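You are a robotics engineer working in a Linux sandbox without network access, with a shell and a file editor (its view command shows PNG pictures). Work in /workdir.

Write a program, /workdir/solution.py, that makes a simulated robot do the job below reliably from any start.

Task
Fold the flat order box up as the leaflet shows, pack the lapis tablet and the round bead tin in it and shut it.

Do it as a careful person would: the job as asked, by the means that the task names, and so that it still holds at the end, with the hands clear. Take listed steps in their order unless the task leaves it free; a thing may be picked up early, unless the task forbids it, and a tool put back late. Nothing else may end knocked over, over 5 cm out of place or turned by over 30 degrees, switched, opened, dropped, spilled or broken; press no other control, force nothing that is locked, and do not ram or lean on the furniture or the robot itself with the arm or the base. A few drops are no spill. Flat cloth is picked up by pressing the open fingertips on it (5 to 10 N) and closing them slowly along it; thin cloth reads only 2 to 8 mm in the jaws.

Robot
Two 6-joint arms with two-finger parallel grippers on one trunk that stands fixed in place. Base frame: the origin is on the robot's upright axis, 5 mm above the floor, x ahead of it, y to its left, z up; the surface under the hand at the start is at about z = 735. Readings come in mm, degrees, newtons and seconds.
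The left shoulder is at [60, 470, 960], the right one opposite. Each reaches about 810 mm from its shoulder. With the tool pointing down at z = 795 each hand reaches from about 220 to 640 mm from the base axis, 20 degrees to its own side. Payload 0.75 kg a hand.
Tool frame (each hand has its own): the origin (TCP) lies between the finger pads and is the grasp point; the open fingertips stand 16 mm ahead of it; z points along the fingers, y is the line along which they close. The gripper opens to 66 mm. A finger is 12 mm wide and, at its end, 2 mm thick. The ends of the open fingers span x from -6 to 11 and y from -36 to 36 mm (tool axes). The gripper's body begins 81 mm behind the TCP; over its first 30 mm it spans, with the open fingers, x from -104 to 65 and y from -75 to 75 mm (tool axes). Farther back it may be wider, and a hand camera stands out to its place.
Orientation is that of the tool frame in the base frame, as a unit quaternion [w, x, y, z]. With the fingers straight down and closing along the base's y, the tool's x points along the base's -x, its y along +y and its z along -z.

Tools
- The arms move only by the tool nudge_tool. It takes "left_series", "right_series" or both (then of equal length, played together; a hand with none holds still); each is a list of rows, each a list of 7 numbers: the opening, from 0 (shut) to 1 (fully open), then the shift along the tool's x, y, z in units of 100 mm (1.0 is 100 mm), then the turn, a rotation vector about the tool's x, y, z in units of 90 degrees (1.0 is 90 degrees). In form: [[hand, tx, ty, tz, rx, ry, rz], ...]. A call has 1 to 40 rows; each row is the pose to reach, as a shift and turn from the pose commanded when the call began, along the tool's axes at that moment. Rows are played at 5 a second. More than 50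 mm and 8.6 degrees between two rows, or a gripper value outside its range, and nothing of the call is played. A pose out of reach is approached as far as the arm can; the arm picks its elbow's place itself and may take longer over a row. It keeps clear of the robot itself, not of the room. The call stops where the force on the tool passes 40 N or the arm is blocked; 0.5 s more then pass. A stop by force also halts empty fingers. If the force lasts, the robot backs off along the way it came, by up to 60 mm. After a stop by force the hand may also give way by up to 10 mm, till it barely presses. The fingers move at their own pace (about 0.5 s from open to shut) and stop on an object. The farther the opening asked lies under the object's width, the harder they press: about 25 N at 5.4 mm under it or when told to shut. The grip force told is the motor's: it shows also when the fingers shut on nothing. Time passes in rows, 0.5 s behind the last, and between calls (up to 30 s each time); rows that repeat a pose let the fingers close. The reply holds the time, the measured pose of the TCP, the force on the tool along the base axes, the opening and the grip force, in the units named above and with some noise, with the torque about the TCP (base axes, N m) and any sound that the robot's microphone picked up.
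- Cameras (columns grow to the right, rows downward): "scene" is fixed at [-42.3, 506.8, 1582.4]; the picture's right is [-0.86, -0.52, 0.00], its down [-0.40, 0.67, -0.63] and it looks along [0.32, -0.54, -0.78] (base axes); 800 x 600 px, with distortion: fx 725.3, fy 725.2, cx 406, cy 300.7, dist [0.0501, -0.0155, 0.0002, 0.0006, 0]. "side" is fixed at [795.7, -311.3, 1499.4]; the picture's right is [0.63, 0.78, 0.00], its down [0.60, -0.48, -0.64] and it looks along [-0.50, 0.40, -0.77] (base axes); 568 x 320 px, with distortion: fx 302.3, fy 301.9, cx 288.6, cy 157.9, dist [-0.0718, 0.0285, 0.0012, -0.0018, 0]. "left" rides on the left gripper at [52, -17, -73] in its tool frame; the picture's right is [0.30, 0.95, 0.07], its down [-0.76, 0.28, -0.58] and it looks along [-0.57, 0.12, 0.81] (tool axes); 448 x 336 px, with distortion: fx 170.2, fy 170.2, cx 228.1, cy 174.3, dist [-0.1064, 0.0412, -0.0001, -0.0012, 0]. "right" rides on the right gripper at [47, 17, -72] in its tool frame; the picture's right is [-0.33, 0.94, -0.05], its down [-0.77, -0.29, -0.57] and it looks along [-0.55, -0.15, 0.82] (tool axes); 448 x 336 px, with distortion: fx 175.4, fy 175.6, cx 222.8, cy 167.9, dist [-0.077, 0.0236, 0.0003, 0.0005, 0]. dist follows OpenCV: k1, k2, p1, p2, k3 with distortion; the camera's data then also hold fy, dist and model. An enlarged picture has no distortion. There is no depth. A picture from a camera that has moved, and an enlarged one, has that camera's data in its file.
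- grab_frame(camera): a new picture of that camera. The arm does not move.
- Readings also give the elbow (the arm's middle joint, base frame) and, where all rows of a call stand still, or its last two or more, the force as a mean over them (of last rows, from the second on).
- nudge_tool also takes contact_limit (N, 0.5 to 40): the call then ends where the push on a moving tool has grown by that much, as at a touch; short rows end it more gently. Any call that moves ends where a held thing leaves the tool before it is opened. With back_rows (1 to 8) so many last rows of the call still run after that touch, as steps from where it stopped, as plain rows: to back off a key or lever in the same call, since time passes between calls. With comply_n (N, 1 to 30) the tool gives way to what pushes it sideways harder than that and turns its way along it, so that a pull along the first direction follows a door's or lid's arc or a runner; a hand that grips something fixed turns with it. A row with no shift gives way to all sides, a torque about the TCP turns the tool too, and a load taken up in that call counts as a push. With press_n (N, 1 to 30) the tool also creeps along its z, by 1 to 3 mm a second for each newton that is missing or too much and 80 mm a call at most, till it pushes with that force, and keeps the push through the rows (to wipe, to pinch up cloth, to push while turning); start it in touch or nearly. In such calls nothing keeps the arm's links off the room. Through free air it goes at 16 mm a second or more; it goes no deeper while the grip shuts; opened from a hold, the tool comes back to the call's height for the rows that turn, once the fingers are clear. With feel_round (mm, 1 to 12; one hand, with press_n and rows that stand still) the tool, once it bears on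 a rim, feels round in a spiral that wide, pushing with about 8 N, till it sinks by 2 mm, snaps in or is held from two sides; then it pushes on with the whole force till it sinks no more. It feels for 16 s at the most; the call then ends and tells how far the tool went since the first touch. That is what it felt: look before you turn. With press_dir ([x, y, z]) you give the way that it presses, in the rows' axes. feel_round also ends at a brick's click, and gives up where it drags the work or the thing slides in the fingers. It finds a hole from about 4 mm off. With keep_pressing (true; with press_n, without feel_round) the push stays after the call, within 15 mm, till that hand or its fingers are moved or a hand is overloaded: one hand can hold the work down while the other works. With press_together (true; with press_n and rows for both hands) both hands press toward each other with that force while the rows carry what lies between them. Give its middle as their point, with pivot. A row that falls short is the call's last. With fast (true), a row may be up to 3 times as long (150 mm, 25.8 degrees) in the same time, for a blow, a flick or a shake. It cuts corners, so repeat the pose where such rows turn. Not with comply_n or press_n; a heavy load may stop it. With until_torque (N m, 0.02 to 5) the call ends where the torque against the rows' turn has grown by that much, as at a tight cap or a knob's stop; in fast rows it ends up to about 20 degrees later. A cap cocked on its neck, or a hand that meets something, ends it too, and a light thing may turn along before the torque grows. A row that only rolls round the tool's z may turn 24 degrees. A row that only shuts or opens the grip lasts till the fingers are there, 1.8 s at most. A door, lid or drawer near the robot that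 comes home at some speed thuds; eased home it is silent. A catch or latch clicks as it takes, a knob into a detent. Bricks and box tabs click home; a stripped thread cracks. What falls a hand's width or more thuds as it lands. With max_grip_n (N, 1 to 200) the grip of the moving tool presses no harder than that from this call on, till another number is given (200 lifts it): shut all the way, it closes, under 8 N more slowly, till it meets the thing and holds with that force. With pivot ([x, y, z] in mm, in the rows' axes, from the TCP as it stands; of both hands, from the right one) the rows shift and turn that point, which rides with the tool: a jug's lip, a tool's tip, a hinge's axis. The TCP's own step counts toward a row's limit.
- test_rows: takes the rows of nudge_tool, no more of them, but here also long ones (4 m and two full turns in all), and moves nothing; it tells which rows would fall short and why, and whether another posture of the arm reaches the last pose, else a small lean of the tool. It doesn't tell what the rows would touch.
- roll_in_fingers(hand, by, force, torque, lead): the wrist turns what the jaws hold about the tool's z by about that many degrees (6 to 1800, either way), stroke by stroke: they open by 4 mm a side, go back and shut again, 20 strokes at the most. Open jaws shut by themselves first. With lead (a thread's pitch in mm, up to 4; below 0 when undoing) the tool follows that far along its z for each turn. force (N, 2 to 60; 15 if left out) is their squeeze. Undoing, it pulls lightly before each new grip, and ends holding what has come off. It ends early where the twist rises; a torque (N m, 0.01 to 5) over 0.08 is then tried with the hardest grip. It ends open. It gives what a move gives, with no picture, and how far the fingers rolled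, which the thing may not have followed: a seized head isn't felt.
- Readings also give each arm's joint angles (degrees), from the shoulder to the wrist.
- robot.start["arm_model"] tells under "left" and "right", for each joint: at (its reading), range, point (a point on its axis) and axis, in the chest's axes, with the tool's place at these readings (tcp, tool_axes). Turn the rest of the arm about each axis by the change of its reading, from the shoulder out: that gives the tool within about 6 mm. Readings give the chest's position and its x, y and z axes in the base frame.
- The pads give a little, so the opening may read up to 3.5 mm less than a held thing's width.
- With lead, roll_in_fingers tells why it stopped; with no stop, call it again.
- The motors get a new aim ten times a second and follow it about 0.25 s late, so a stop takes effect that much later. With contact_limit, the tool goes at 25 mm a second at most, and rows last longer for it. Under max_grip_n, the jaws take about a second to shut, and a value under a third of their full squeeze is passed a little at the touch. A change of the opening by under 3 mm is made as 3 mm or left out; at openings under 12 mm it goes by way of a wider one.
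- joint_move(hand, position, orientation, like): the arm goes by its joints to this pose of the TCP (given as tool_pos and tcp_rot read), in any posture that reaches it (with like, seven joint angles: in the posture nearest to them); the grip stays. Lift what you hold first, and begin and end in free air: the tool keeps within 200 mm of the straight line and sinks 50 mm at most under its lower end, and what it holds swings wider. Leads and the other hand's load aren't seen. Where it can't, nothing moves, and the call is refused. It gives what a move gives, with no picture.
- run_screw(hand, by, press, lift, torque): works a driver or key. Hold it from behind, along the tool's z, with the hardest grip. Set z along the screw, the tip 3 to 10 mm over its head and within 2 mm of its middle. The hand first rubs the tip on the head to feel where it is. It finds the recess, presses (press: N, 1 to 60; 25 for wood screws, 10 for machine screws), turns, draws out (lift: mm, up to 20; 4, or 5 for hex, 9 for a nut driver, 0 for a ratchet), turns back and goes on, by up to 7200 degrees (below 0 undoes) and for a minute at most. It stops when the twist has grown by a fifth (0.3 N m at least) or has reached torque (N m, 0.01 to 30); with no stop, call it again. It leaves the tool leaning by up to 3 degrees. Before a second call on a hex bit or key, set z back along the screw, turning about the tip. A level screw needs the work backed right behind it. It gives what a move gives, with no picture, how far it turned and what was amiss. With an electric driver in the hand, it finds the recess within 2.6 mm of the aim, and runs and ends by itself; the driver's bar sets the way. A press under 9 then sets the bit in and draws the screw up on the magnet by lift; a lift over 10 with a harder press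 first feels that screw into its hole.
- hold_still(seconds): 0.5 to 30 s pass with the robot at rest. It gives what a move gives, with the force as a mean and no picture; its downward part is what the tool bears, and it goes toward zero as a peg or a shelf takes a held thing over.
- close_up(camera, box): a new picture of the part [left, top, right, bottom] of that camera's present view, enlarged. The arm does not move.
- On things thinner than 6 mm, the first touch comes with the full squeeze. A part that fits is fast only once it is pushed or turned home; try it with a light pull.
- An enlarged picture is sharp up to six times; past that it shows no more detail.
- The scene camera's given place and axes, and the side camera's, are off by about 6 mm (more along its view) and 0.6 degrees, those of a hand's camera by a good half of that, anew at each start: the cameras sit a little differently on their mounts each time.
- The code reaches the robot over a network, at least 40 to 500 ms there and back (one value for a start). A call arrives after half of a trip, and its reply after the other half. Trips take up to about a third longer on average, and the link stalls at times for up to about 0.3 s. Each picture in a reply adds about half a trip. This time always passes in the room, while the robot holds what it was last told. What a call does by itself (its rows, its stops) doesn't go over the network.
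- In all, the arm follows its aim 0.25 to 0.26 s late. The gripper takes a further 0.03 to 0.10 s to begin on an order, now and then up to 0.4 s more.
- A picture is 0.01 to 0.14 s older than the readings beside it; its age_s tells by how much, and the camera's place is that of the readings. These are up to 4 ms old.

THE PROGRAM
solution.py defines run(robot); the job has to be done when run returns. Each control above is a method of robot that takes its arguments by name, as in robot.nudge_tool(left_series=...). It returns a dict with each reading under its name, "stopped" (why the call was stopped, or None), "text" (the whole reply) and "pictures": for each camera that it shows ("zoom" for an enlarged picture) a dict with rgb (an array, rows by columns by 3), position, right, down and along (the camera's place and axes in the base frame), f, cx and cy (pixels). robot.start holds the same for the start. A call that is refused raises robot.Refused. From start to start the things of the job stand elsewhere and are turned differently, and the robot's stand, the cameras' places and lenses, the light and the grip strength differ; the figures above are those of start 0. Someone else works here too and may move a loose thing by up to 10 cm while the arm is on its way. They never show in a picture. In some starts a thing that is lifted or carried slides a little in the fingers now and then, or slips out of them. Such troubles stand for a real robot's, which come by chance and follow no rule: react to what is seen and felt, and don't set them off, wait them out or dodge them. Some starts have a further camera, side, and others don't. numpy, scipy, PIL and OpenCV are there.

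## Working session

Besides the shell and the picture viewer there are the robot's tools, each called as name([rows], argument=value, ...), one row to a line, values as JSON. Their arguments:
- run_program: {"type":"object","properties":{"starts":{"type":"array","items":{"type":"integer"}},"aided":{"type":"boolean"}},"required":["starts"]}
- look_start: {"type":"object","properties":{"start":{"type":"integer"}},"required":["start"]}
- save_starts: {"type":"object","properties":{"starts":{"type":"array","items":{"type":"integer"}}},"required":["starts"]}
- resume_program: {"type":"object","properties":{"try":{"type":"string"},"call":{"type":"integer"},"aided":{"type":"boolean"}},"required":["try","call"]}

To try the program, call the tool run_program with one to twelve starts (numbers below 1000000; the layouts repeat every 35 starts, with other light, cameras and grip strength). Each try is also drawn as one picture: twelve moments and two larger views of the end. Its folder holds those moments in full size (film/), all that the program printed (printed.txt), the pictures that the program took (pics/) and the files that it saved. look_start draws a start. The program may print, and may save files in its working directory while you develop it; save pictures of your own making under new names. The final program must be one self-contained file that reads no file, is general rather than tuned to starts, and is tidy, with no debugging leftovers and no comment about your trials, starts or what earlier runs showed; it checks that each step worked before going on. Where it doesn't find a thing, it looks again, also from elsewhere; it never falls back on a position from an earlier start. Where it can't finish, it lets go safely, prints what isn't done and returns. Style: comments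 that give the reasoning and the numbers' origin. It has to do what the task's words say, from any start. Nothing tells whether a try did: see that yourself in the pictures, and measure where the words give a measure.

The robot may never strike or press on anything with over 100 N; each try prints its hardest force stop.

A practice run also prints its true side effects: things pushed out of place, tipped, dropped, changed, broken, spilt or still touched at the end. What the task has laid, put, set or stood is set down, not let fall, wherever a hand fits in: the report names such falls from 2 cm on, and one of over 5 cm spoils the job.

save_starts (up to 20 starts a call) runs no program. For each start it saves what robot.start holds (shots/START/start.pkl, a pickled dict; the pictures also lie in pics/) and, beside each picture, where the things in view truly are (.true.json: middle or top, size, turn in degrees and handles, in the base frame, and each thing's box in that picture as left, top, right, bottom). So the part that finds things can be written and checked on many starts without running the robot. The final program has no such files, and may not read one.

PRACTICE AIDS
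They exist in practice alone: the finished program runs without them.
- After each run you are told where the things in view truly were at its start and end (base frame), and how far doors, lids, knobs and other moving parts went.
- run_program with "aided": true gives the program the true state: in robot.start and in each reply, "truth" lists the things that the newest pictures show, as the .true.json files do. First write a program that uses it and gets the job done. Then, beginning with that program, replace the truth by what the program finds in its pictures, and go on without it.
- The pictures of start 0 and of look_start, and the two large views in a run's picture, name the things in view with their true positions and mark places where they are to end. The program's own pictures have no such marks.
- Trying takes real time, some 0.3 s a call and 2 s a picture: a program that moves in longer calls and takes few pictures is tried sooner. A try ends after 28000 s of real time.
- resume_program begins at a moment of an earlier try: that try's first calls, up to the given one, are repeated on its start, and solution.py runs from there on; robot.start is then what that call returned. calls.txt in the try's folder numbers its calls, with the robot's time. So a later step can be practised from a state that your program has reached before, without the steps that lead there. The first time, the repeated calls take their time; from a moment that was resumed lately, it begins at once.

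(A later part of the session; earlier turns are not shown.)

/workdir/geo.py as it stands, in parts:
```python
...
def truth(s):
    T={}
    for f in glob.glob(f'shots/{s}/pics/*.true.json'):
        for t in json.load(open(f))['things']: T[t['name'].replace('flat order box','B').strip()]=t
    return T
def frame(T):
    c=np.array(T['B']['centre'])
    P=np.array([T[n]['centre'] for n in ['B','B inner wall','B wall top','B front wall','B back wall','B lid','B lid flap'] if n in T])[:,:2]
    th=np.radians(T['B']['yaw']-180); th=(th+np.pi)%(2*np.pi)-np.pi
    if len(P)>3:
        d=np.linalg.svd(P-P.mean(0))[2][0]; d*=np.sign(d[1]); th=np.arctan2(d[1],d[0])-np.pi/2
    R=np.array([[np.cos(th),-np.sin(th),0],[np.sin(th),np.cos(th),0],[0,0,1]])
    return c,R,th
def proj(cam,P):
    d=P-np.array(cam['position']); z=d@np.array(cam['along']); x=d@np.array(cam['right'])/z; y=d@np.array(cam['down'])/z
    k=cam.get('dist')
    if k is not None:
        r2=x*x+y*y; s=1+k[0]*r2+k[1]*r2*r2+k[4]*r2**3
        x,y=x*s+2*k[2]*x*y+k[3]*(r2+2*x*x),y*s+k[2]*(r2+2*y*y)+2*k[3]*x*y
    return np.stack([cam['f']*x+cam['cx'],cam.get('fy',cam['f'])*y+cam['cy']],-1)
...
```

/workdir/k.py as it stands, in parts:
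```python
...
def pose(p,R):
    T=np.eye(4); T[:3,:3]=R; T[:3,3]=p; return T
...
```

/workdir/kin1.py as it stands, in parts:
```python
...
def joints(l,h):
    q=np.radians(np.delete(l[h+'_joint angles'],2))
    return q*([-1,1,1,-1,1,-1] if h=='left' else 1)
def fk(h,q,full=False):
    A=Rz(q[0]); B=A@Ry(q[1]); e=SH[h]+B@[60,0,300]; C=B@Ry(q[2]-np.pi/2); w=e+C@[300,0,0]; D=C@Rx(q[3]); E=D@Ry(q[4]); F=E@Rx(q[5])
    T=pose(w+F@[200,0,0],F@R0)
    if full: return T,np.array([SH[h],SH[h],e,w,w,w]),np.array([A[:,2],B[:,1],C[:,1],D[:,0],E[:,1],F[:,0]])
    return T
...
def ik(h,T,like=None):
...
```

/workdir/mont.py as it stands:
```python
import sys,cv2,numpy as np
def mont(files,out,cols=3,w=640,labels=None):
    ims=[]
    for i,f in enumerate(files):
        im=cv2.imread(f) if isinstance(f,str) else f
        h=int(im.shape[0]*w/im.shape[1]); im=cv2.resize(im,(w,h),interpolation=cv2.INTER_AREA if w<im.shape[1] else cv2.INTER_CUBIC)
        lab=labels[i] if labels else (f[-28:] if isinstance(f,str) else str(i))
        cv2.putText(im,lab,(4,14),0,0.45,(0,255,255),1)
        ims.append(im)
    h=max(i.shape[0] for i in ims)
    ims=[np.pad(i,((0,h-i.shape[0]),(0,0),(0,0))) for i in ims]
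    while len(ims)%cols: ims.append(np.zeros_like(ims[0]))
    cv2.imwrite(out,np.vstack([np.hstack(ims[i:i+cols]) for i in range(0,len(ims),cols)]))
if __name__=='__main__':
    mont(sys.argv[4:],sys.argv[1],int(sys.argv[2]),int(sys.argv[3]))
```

run_program(starts=[7], aided=true)

```text
start 7: the program ran to its end; ended at 260 s after 112 calls; force stops 0; side effects: none; picture: runs/006_start7/film.png
truly, at the start (base frame, mm): flat order box middle [391.0, -75.0, 736.0], turned 173.0 degrees; lapis tablet middle [486.0, 283.0, 742.0], turned 86.0 degrees; flat order box inside top [390.0, -76.0, 737.0], turned 173.0 degrees; round bead tin middle [370.0, 200.0, 743.0], turned 9.0 degrees; flat order box inner wall middle [410.0, 79.0, 736.0], turned to 0.0 degrees (shut 90.0, open 0.0); flat order box wall top middle [407.0, 52.0, 736.0], turned to -0.0 degrees (shut 90.0, open 0.0); flat order box front wall middle [403.0, 25.0, 736.0], turned to -0.0 degrees (shut 90.0, open 0.0); flat order box right front ear middle [299.0, 40.0, 736.0], turned to -0.0 degrees (shut 90.0, open 0.0); flat order box right back ear middle [273.0, -161.0, 736.0], turned to 0.0 degrees (shut 90.0, open 0.0); flat order box back wall middle [378.0, -175.0, 736.0], turned to -0.0 degrees (shut 90.0, open 0.0); flat order box right side middle [286.0, -61.0, 736.0], turned to -0.0 degrees (shut 90.0, open 0.0); flat order box left front ear middle [508.0, 14.0, 736.0], turned to -0.0 degrees (shut 90.0, open 0.0); flat order box right lid wing middle [271.0, -260.0, 736.0], turned to 0.0 degrees (shut 90.0, open 0.0); flat order box lid middle [366.0, -269.0, 736.0], turned to 0.0 degrees (shut 90.0, open 0.0); flat order box left back ear middle [483.0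, -187.0, 736.0], turned to 0.0 degrees (shut 90.0, open 0.0); flat order box left side middle [495.0, -88.0, 736.0], turned to -0.0 degrees (shut 90.0, open 0.0)
truly, at the end (base frame, mm): flat order box middle [391.0, -75.0, 736.0], turned 173.0 degrees; lapis tablet middle [486.0, 283.0, 742.0], turned 86.0 degrees; flat order box inside top [390.0, -76.0, 737.0], turned 173.0 degrees; round bead tin middle [370.0, 200.0, 743.0], turned 9.0 degrees; flat order box lid flap middle [354.0, -360.0, 736.0], turned to 0.0 degrees (shut 90.0, open 0.0); flat order box left lid wing middle [460.0, -284.0, 736.0], turned to 0.0 degrees (shut 90.0, open 0.0); flat order box lid middle [366.0, -269.0, 736.0], turned to 0.0 degrees (shut 90.0, open 0.0); flat order box inner wall middle [410.0, 79.0, 736.0], turned to 0.0 degrees (shut 90.0, open 0.0); flat order box right lid wing middle [271.0, -260.0, 736.0], turned to 0.0 degrees (shut 90.0, open 0.0); flat order box left back ear middle [483.0, -187.0, 736.0], turned to 0.0 degrees (shut 90.0, open 0.0); flat order box wall top middle [407.0, 52.0, 736.0], turned to -0.0 degrees (shut 90.0, open 0.0); flat order box back wall middle [378.0, -175.0, 736.0], turned to -0.0 degrees (shut 90.0, open 0.0); flat order box right front ear middle [299.0, 40.0, 736.0], turned to -0.0 degrees (shut 90.0, open 0.0); flat order box front wall middle [403.0, 25.0, 736.0], turned to -0.0 degrees (shut 90.0, open 0.0); flat order box left front ear middle [508.0, 14.0, 736.0], turned to -0.0 degrees (shut 90.0, open 0.0); flat order box right back ear middle [273.0, -161.0, 736.0], turned to 0.0 degrees (shut 90.0, open 0.0)
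truly, parts that move: flat order box inner wall turns from 90 (shut) to 0 (open) degrees: 0 at the start, 0 to 0 on the way, 0 at the end; flat order box wall top turns from 90 (shut) to 0 (open) degrees: -0 at the start, -0 to -0 on the way, -0 at the end; flat order box front wall turns from 90 (shut) to 0 (open) degrees: -0 at the start, -0 to -0 on the way, -0 at the end; flat order box right front ear turns from 90 (shut) to 0 (open) degrees: -0 at the start, -0 to -0 on the way, -0 at the end; flat order box right back ear turns from 90 (shut) to 0 (open) degrees: 0 at the start, 0 to 0 on the way, 0 at the end; flat order box back wall turns from 90 (shut) to 0 (open) degrees: -0 at the start, -0 to -0 on the way, -0 at the end; flat order box right side turns from 90 (shut) to 0 (open) degrees: -0 at the start, -0 to -0 on the way, -0 at the end; flat order box left front ear turns from 90 (shut) to 0 (open) degrees: -0 at the start, -0 to -0 on the way, -0 at the end
```

```bash
cd /workdir; d=$(ls -d runs/* | tail -1); cat lib0.py kin1.py > k.py; cat > sag.py <<E
from k import *
np.set_printoptions(precision=2)
L=pickle.load(open('$d/log.pkl','rb'))[3:]
def grav(h,q):
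    T,P,A=fk(h,q,True)
    pts=[(P[2],1),(P[3],2),(P[3]+100*T[:3,2],5),(P[3]+100*T[:3,0],5)]
    return np.array([[np.cross(c-P[j],[0,0,-1])@A[j]/100*(k>=j) for c,k in pts] for j in range(6)])
for h in('right','left'):
    qc=np.array([ik(h,l['cmd'][h]) for l in L])
    qr=np.array([ik(h,pose(l[h+'_tool_pos'],Rot.from_quat(np.roll(l[h+'_tcp_rot'],-1)).as_matrix())) for l in L]); qj=np.array([joints(l,h) for l in L])
    print('joint reading noise',np.degrees(qr-qj).std(0),np.degrees(qr-qj).mean(0))
    e=np.degrees(qr-qc); G=np.array([grav(h,q) for q in qr]); dq=np.degrees(np.diff(qc,axis=0,prepend=qc[:1]))
    if h=='right':
        for i in range(24): print(L[i]['tag'][:5],L[i]['time_s'],dq[i].round(1),e[i])
    for j in range(6):
        A=np.c_[G[:,j],np.tanh(dq[:,j]/.4),np.ones(len(e)),dq[:,j]/50]; x=np.linalg.lstsq(A,e[:,j],rcond=1e-6)[0]; print(h,j,x.round(3).tolist(),(A@x-e[:,j]).std().round(3))
E
python3 sag.py
```

```text
joint reading noise [0.04 0.05 0.06 0.07 0.06 0.08] [ 0.   -0.1   0.07  0.    0.01  0.04]
nudge 6.3 [0. 0. 0. 0. 0. 0.] [ 0.26  0.13  0.88  0.62 -0.45 -0.37]
hold_ 7.9 [0. 0. 0. 0. 0. 0.] [ 0.24  0.32  0.63  0.55 -0.14 -0.36]
hold_ 11.5 [0. 0. 0. 0. 0. 0.] [ 0.24  0.32  0.63  0.55 -0.14 -0.36]
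nudge 12.5 [-0.6  0.1  0.5 -2.  -2.2  0.4] [ 0.27  0.43  0.01  0.47  0.45 -0.05]
nudge 13.6 [-0.5  0.4  0.3 -0.3 -0.   0.2] [ 0.28  0.33  0.05  0.51 -0.03 -0.12]
nudge 16.8 [  5.1 -20.4   9.5  41.3  16.5 -60. ] [-0.35  2.06 -0.22  0.01 -0.23  0.  ]
nudge 17.8 [-0.7  0.1 -0.6  1.5 -0.6 -0.3] [ 0.23  1.94  0.39 -0.33  0.31 -0.1 ]
nudge 18.8 [ 0.1 -0.6  0.7 -0.2 -0.6  0.2] [-0.07  2.08 -0.    0.18  0.18 -0.4 ]
nudge 22.1 [ 23.9   4.2  14.8 -21.8 -43.3 -15.2] [-0.32 -0.29  0.15  0.58  0.48 -0.09]
nudge 23.1 [-0.3  0.1 -0.4  1.2  0.6 -0.7] [ 0.02 -0.1   0.53  0.37 -0.15 -0.28]
nudge 24.1 [ 0.3  0.1 -0.2  0.   0.4  0.9] [-0.11 -0.12  0.67 -0.05 -0.41  0.03]
nudge 29.9 [-12.5   2.9   1.1  11.2  34.3  -0.9] [ 0.08  0.1   0.04  0.2  -0.02 -0.04]
hold_ 31.6 [0. 0. 0. 0. 0. 0.] [ 0.08  0.1   0.04  0.2  -0.02 -0.04]
hold_ 35.2 [0. 0. 0. 0. 0. 0.] [ 0.08  0.1   0.04  0.2  -0.02 -0.04]
nudge 36.2 [ 2.8 -3.  -4.  -2.6 -1.1 -1.2] [-0.32  2.14  0.76  0.39  0.51  0.15]
nudge 37.2 [-0.2 -0.3 -0.6  0.4  0.5  0.3] [-0.06  2.09  0.91 -0.01 -0.14 -0.15]
nudge 42.7 [ -3.6 -12.6  -2.2   8.  -11.8  89. ] [-0.07  2.02  0.67  0.31  0.48 -0.75]
nudge 43.7 [ 3.4  1.6 -0.6 -1.4 -1.7  1. ] [-0.31  0.45  0.85  0.39  0.38 -0.06]
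nudge 44.7 [-0.4  0.2 -0.4  0.6  0.1  0.6] [ 0.01  0.22  0.8   0.09  0.11 -0.13]
nudge 48.1 [-15.2   1.8  11.1  41.2 -34.2 -20.5] [ 0.12  0.1   0.16  0.1   0.33 -0.24]
nudge 49.1 [-0.4 -1.3 -1.1 -2.2  1.9  1.1] [ 0.2   1.38  0.64 -0.06 -0.13  0.03]
nudge 50.2 [-0.3  0.3  0.1  0.7 -0.4 -0.7] [ 0.22  1.05  0.51 -0.52  0.36  0.34]
nudge 53.4 [ 2.4  0.2 23.5 15.4 59.5 25.4] [-0.26  1.   -0.26 -0.47 -0.53 -0.06]
hold_ 55.0 [0. 0. 0. 0. 0. 0.] [-0.2   1.03 -0.17 -0.39 -0.37  0.08]
right 0 [0.0, 0.0, 0.0, 0.0, -0.208, 0.006, 0.075] 0.141
right 1 [0.022, -0.288, 0.053, -0.008, -0.825, 1.959, -0.153] 0.571
right 2 [0.0, 0.122, 0.095, -0.015, -0.305, -0.05, -0.429] 0.298
right 3 [0.0, 0.0, 0.479, -0.096, -0.179, 0.003, -0.062] 0.213
right 4 [0.0, -0.0, 0.304, 0.045, -0.261, -0.017, -0.135] 0.194
right 5 [0.0, 0.0, -0.0, -0.078, -0.141, -0.022, -0.074] 0.29
joint reading noise [0.04 0.05 0.07 0.09 0.08 0.09] [ 0.   -0.11  0.09 -0.02 -0.   -0.03]
left 0 [0.0, 0.0, 0.0, 0.0, -0.196, -0.0, -0.051] 0.134
left 1 [-0.625, 0.096, 0.03, 0.176, -0.699, 0.853, 0.081] 0.534
left 2 [0.0, 0.425, 0.123, -0.184, -0.442, -0.744, -0.169] 0.266
left 3 [0.0, 0.0, 0.581, -0.027, -0.169, -0.067, -0.133] 0.198
left 4 [0.0, -0.0, 0.308, 0.036, -0.216, 0.041, -0.114] 0.191
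left 5 [0.0, 0.0, 0.0, -0.214, -0.177, 0.028, -0.072] 0.25
```

```bash
cd /workdir; cat > sag2.py <<E
from k import *
import sys
from scipy.optimize import least_squares
np.set_printoptions(precision=3)
L=pickle.load(open(sys.argv[1]+'/log.pkl','rb'))[3:]
def grav(h,q):
    T,P,A=fk(h,q,True)
    ms=[(0.8,P[1]*.3+P[2]*.7,1),(0.75,(P[2]+P[3])/2,2),(0.9,T[:3,3]-T[:3,2]*120-T[:3,0]*12,5)]
    return np.array([sum(np.cross(c-P[j],[0,0,-9.81*m])@A[j] for m,c,k in ms if k>=j)/1000 for j in range(6)])
img=np.full((900,1800,3),255,np.uint8)
for h in('right','left'):
    qc=np.array([ik(h,l['cmd'][h]) for l in L])
    qr=np.array([ik(h,pose(l[h+'_tool_pos'],Rot.from_quat(np.roll(l[h+'_tcp_rot'],-1)).as_matrix())) for l in L])
    G=np.array([grav(h,q) for q in qr]); qc=np.degrees(qc); qr=np.degrees(qr)
    for j in range(6):
        g=G[1:,j]
        def f(x):
            c=x[0]+x[1]*g; w=x[2]+x[3]*abs(g)
            return np.r_[np.clip(qr[:-1,j],qc[1:,j]+c-w,qc[1:,j]+c+w)-qr[1:,j],x[0]*3]
        o=least_squares(f,[0,.15,.2,.05],loss='soft_l1',f_scale=.1); print(h,j,o.x,o.fun.std().round(3),np.median(abs(o.fun)).round(3),g.min().round(1),g.max().round(1))
        for a,e,gg in zip(np.diff(qr[:,j]),(qr-qc)[1:,j],g):
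            cv2.circle(img,(int(j%3*600+300+np.arcsinh(a*3)*50),int(j//3*450+(330 if j<3 else 225)-e*130)),2,(255,0,0) if h=='left' else (0,0,255),-1)
        for v in(-.5,0,.5,1): cv2.line(img,(j%3*600,int(j//3*450+(330 if j<3 else 225)-v*130)),(j%3*600+590,int(j//3*450+(330 if j<3 else 225)-v*130)),(200,200,200) if v else (0,0,0))
cv2.imwrite('tmp/m.png',img)
E
python3 sag2.py runs/006_start7
```

```text
right 0 [-0.01   0.405  0.206  0.05 ] 0.115 0.057 0.0 0.0
right 1 [0.057 0.167 0.443 0.105] 0.138 0.08 3.8 8.5
right 2 [-0.     0.132  0.437  0.009] 0.182 0.106 1.8 4.1
right 3 [-0.012  0.624  0.144  0.124] 0.206 0.081 -0.6 0.6
right 4 [-0.009  0.38   0.353 -0.194] 0.183 0.117 -0.6 0.4
right 5 [-0.01   1.465  0.271 -1.026] 0.261 0.119 -0.1 0.1
left 0 [0.026 0.15  0.205 0.05 ] 0.092 0.065 0.0 0.0
left 1 [0.065 0.167 0.79  0.038] 0.136 0.073 4.3 8.8
left 2 [ 0.01   0.086  0.662 -0.047] 0.171 0.098 2.3 4.2
left 3 [-0.032  0.487  0.184  0.313] 0.19 0.105 -0.5 0.5
left 4 [ 0.029  0.48   0.242 -0.04 ] 0.186 0.115 -0.5 0.5
left 5 [0.036 1.831 0.249 0.371] 0.234 0.11 -0.1 0.1
```

View /workdir/tmp/m.png

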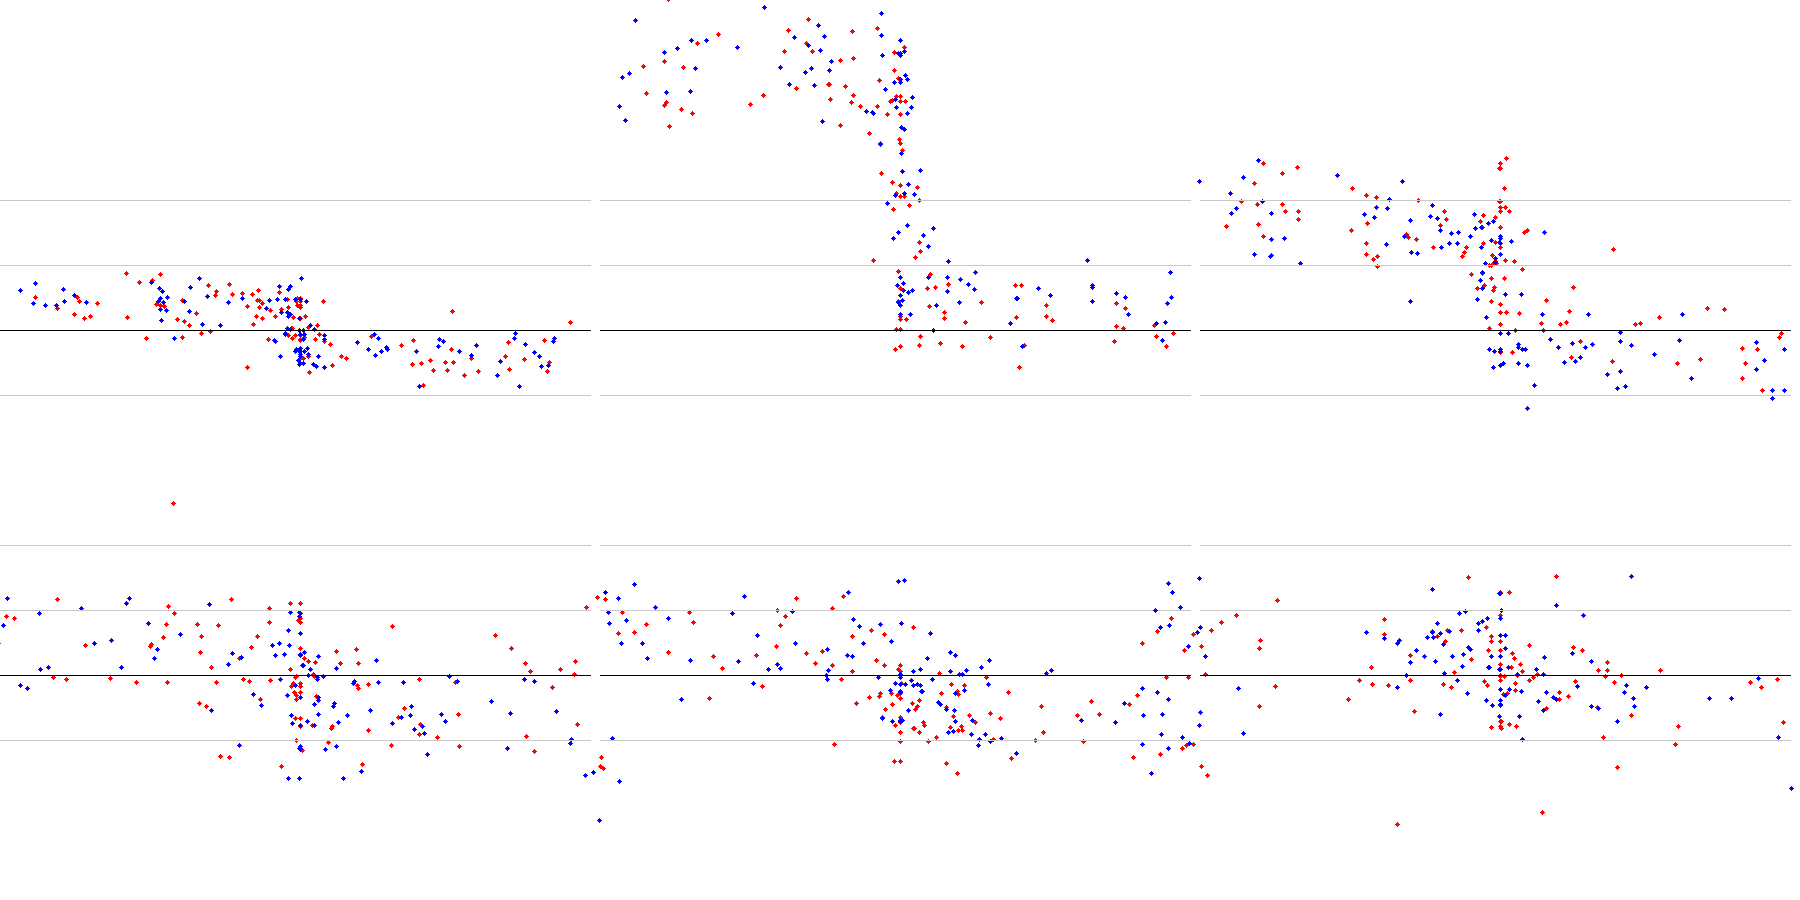

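```bash
cd /workdir
cat > top.py <<'E'
from geo import *
from mont import mont
ims=[]
for s in range(20):
    T=truth(s); c,R,th=frame(T); d=pickle.load(open(f'shots/{s}/start.pkl','rb')); cam=d['pictures']['scene']
    k=3.5;Y,X=np.meshgrid(np.arange(700,-900,-k),np.arange(950,0,-k))
    uv=proj(cam,np.stack([X,Y,0*X+c[2]],-1)).astype(np.float32)
    im=cv2.remap(cam['rgb'][...,::-1].copy(),uv[...,0],uv[...,1],cv2.INTER_LINEAR)
    for y in(470,-470): cv2.circle(im,(int((700-y)/k),int((950-60)/k)),int(590/k),(0,255,255),1)
    ims.append(im)
    l=T.get('order box leaflet')
    if l:
        a=np.radians(l['yaw']+90); Rl=np.array([[np.cos(a),-np.sin(a)],[np.sin(a),np.cos(a)]])
        print(s,l['centre'],l['size'],l['yaw'],'box in leaflet',((c[:2]-l['centre'][:2])@Rl).round(),round(np.degrees(th-a)),end=' ')
    print(s,list(d['pictures']),cam['rgb'].shape[:2],cam['f'],d['pictures']['left']['rgb'].shape[:2],d['left_tool_pos'],d['right_tool_pos'])
mont(ims,'tmp/m.jpg',4,458)
E
python3 top.py
```

```text
0 ['scene', 'right', 'left', 'side'] (600, 800) 725.3 (336, 448) [417.1, 374.9, 1012.7] [289.0, 17.0, 960.5]
1 ['scene', 'right', 'left', 'side'] (600, 800) 647.7 (336, 448) [343.9, 87.7, 1030.3] [357.6, -216.8, 992.5]
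2 ['scene', 'right', 'left', 'side'] (600, 800) 673.9 (336, 448) [423.9, 392.7, 1014.4] [289.6, -16.2, 1047.8]
3 ['scene', 'right', 'left', 'side'] (600, 800) 669.2 (336, 448) [281.0, 71.1, 1086.1] [327.9, -260.4, 1075.6]
4 ['scene', 'right', 'left', 'side'] (600, 800) 828.2 (336, 448) [320.8, 151.1, 1047.9] [335.7, -112.5, 985.7]
5 ['scene', 'right', 'left', 'side'] (600, 800) 628.8 (336, 448) [289.5, 13.5, 949.2] [376.8, -381.2, 1060.0]
6 ['scene', 'right', 'left', 'side'] (600, 800) 705.3 (336, 448) [348.4, 60.0, 993.1] [423.5, -337.6, 976.8]
7 ['scene', 'right', 'left', 'side'] (600, 800) 811.9 (336, 448) [377.1, 181.5, 964.2] [330.6, -127.5, 1034.9]
8 [531.0, -321.0, 872.0] [420.0, 193.0, 265.0] -97.0 box in leaflet [-232.   37.] 3 8 ['scene', 'right', 'left', 'side'] (600, 800) 783.0 (336, 448) [352.8, 33.3, 992.1] [322.3, -388.3, 992.2]
9 ['scene', 'right', 'left', 'side'] (600, 800) 803.8 (336, 448) [355.7, 446.2, 980.1] [353.1, -16.8, 952.4]
10 ['scene', 'right', 'left', 'side'] (600, 800) 681.9 (336, 448) [310.9, 170.3, 1071.1] [342.6, -87.3, 1007.5]
11 ['scene', 'right', 'left', 'side'] (600, 800) 570.7 (336, 448) [355.0, 682.7, 1009.2] [362.6, -209.4, 1033.5]
12 ['scene', 'right', 'left', 'side'] (600, 800) 752.9 (336, 448) [349.7, 229.8, 980.0] [286.4, -48.5, 1079.7]
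13 ['scene', 'right', 'left', 'side'] (600, 800) 691.2 (336, 448) [306.8, 177.4, 1066.2] [340.1, -98.4, 995.0]
14 ['scene', 'right', 'left', 'side'] (600, 800) 795.9 (336, 448) [342.7, 240.0, 1063.2] [286.6, -46.2, 1058.0]
15 ['scene', 'right', 'left', 'side'] (600, 800) 811.9 (336, 448) [344.7, 80.0, 980.4] [378.9, -285.0, 1065.2]
16 ['scene', 'right', 'left', 'side'] (600, 800) 639.3 (336, 448) [345.7, 235.9, 980.2] [283.0, -63.9, 1076.2]
17 ['scene', 'right', 'left', 'side'] (600, 800) 795.9 (336, 448) [351.9, 35.6, 987.1] [379.4, -325.5, 1044.1]
18 ['scene', 'right', 'left', 'side'] (600, 800) 803.8 (336, 448) [333.1, 119.9, 991.2] [330.8, -126.8, 1039.6]
19 ['scene', 'right', 'left', 'side'] (600, 800) 795.9 (336, 448) [341.4, 94.6, 991.5] [356.8, -217.9, 1021.3]
```

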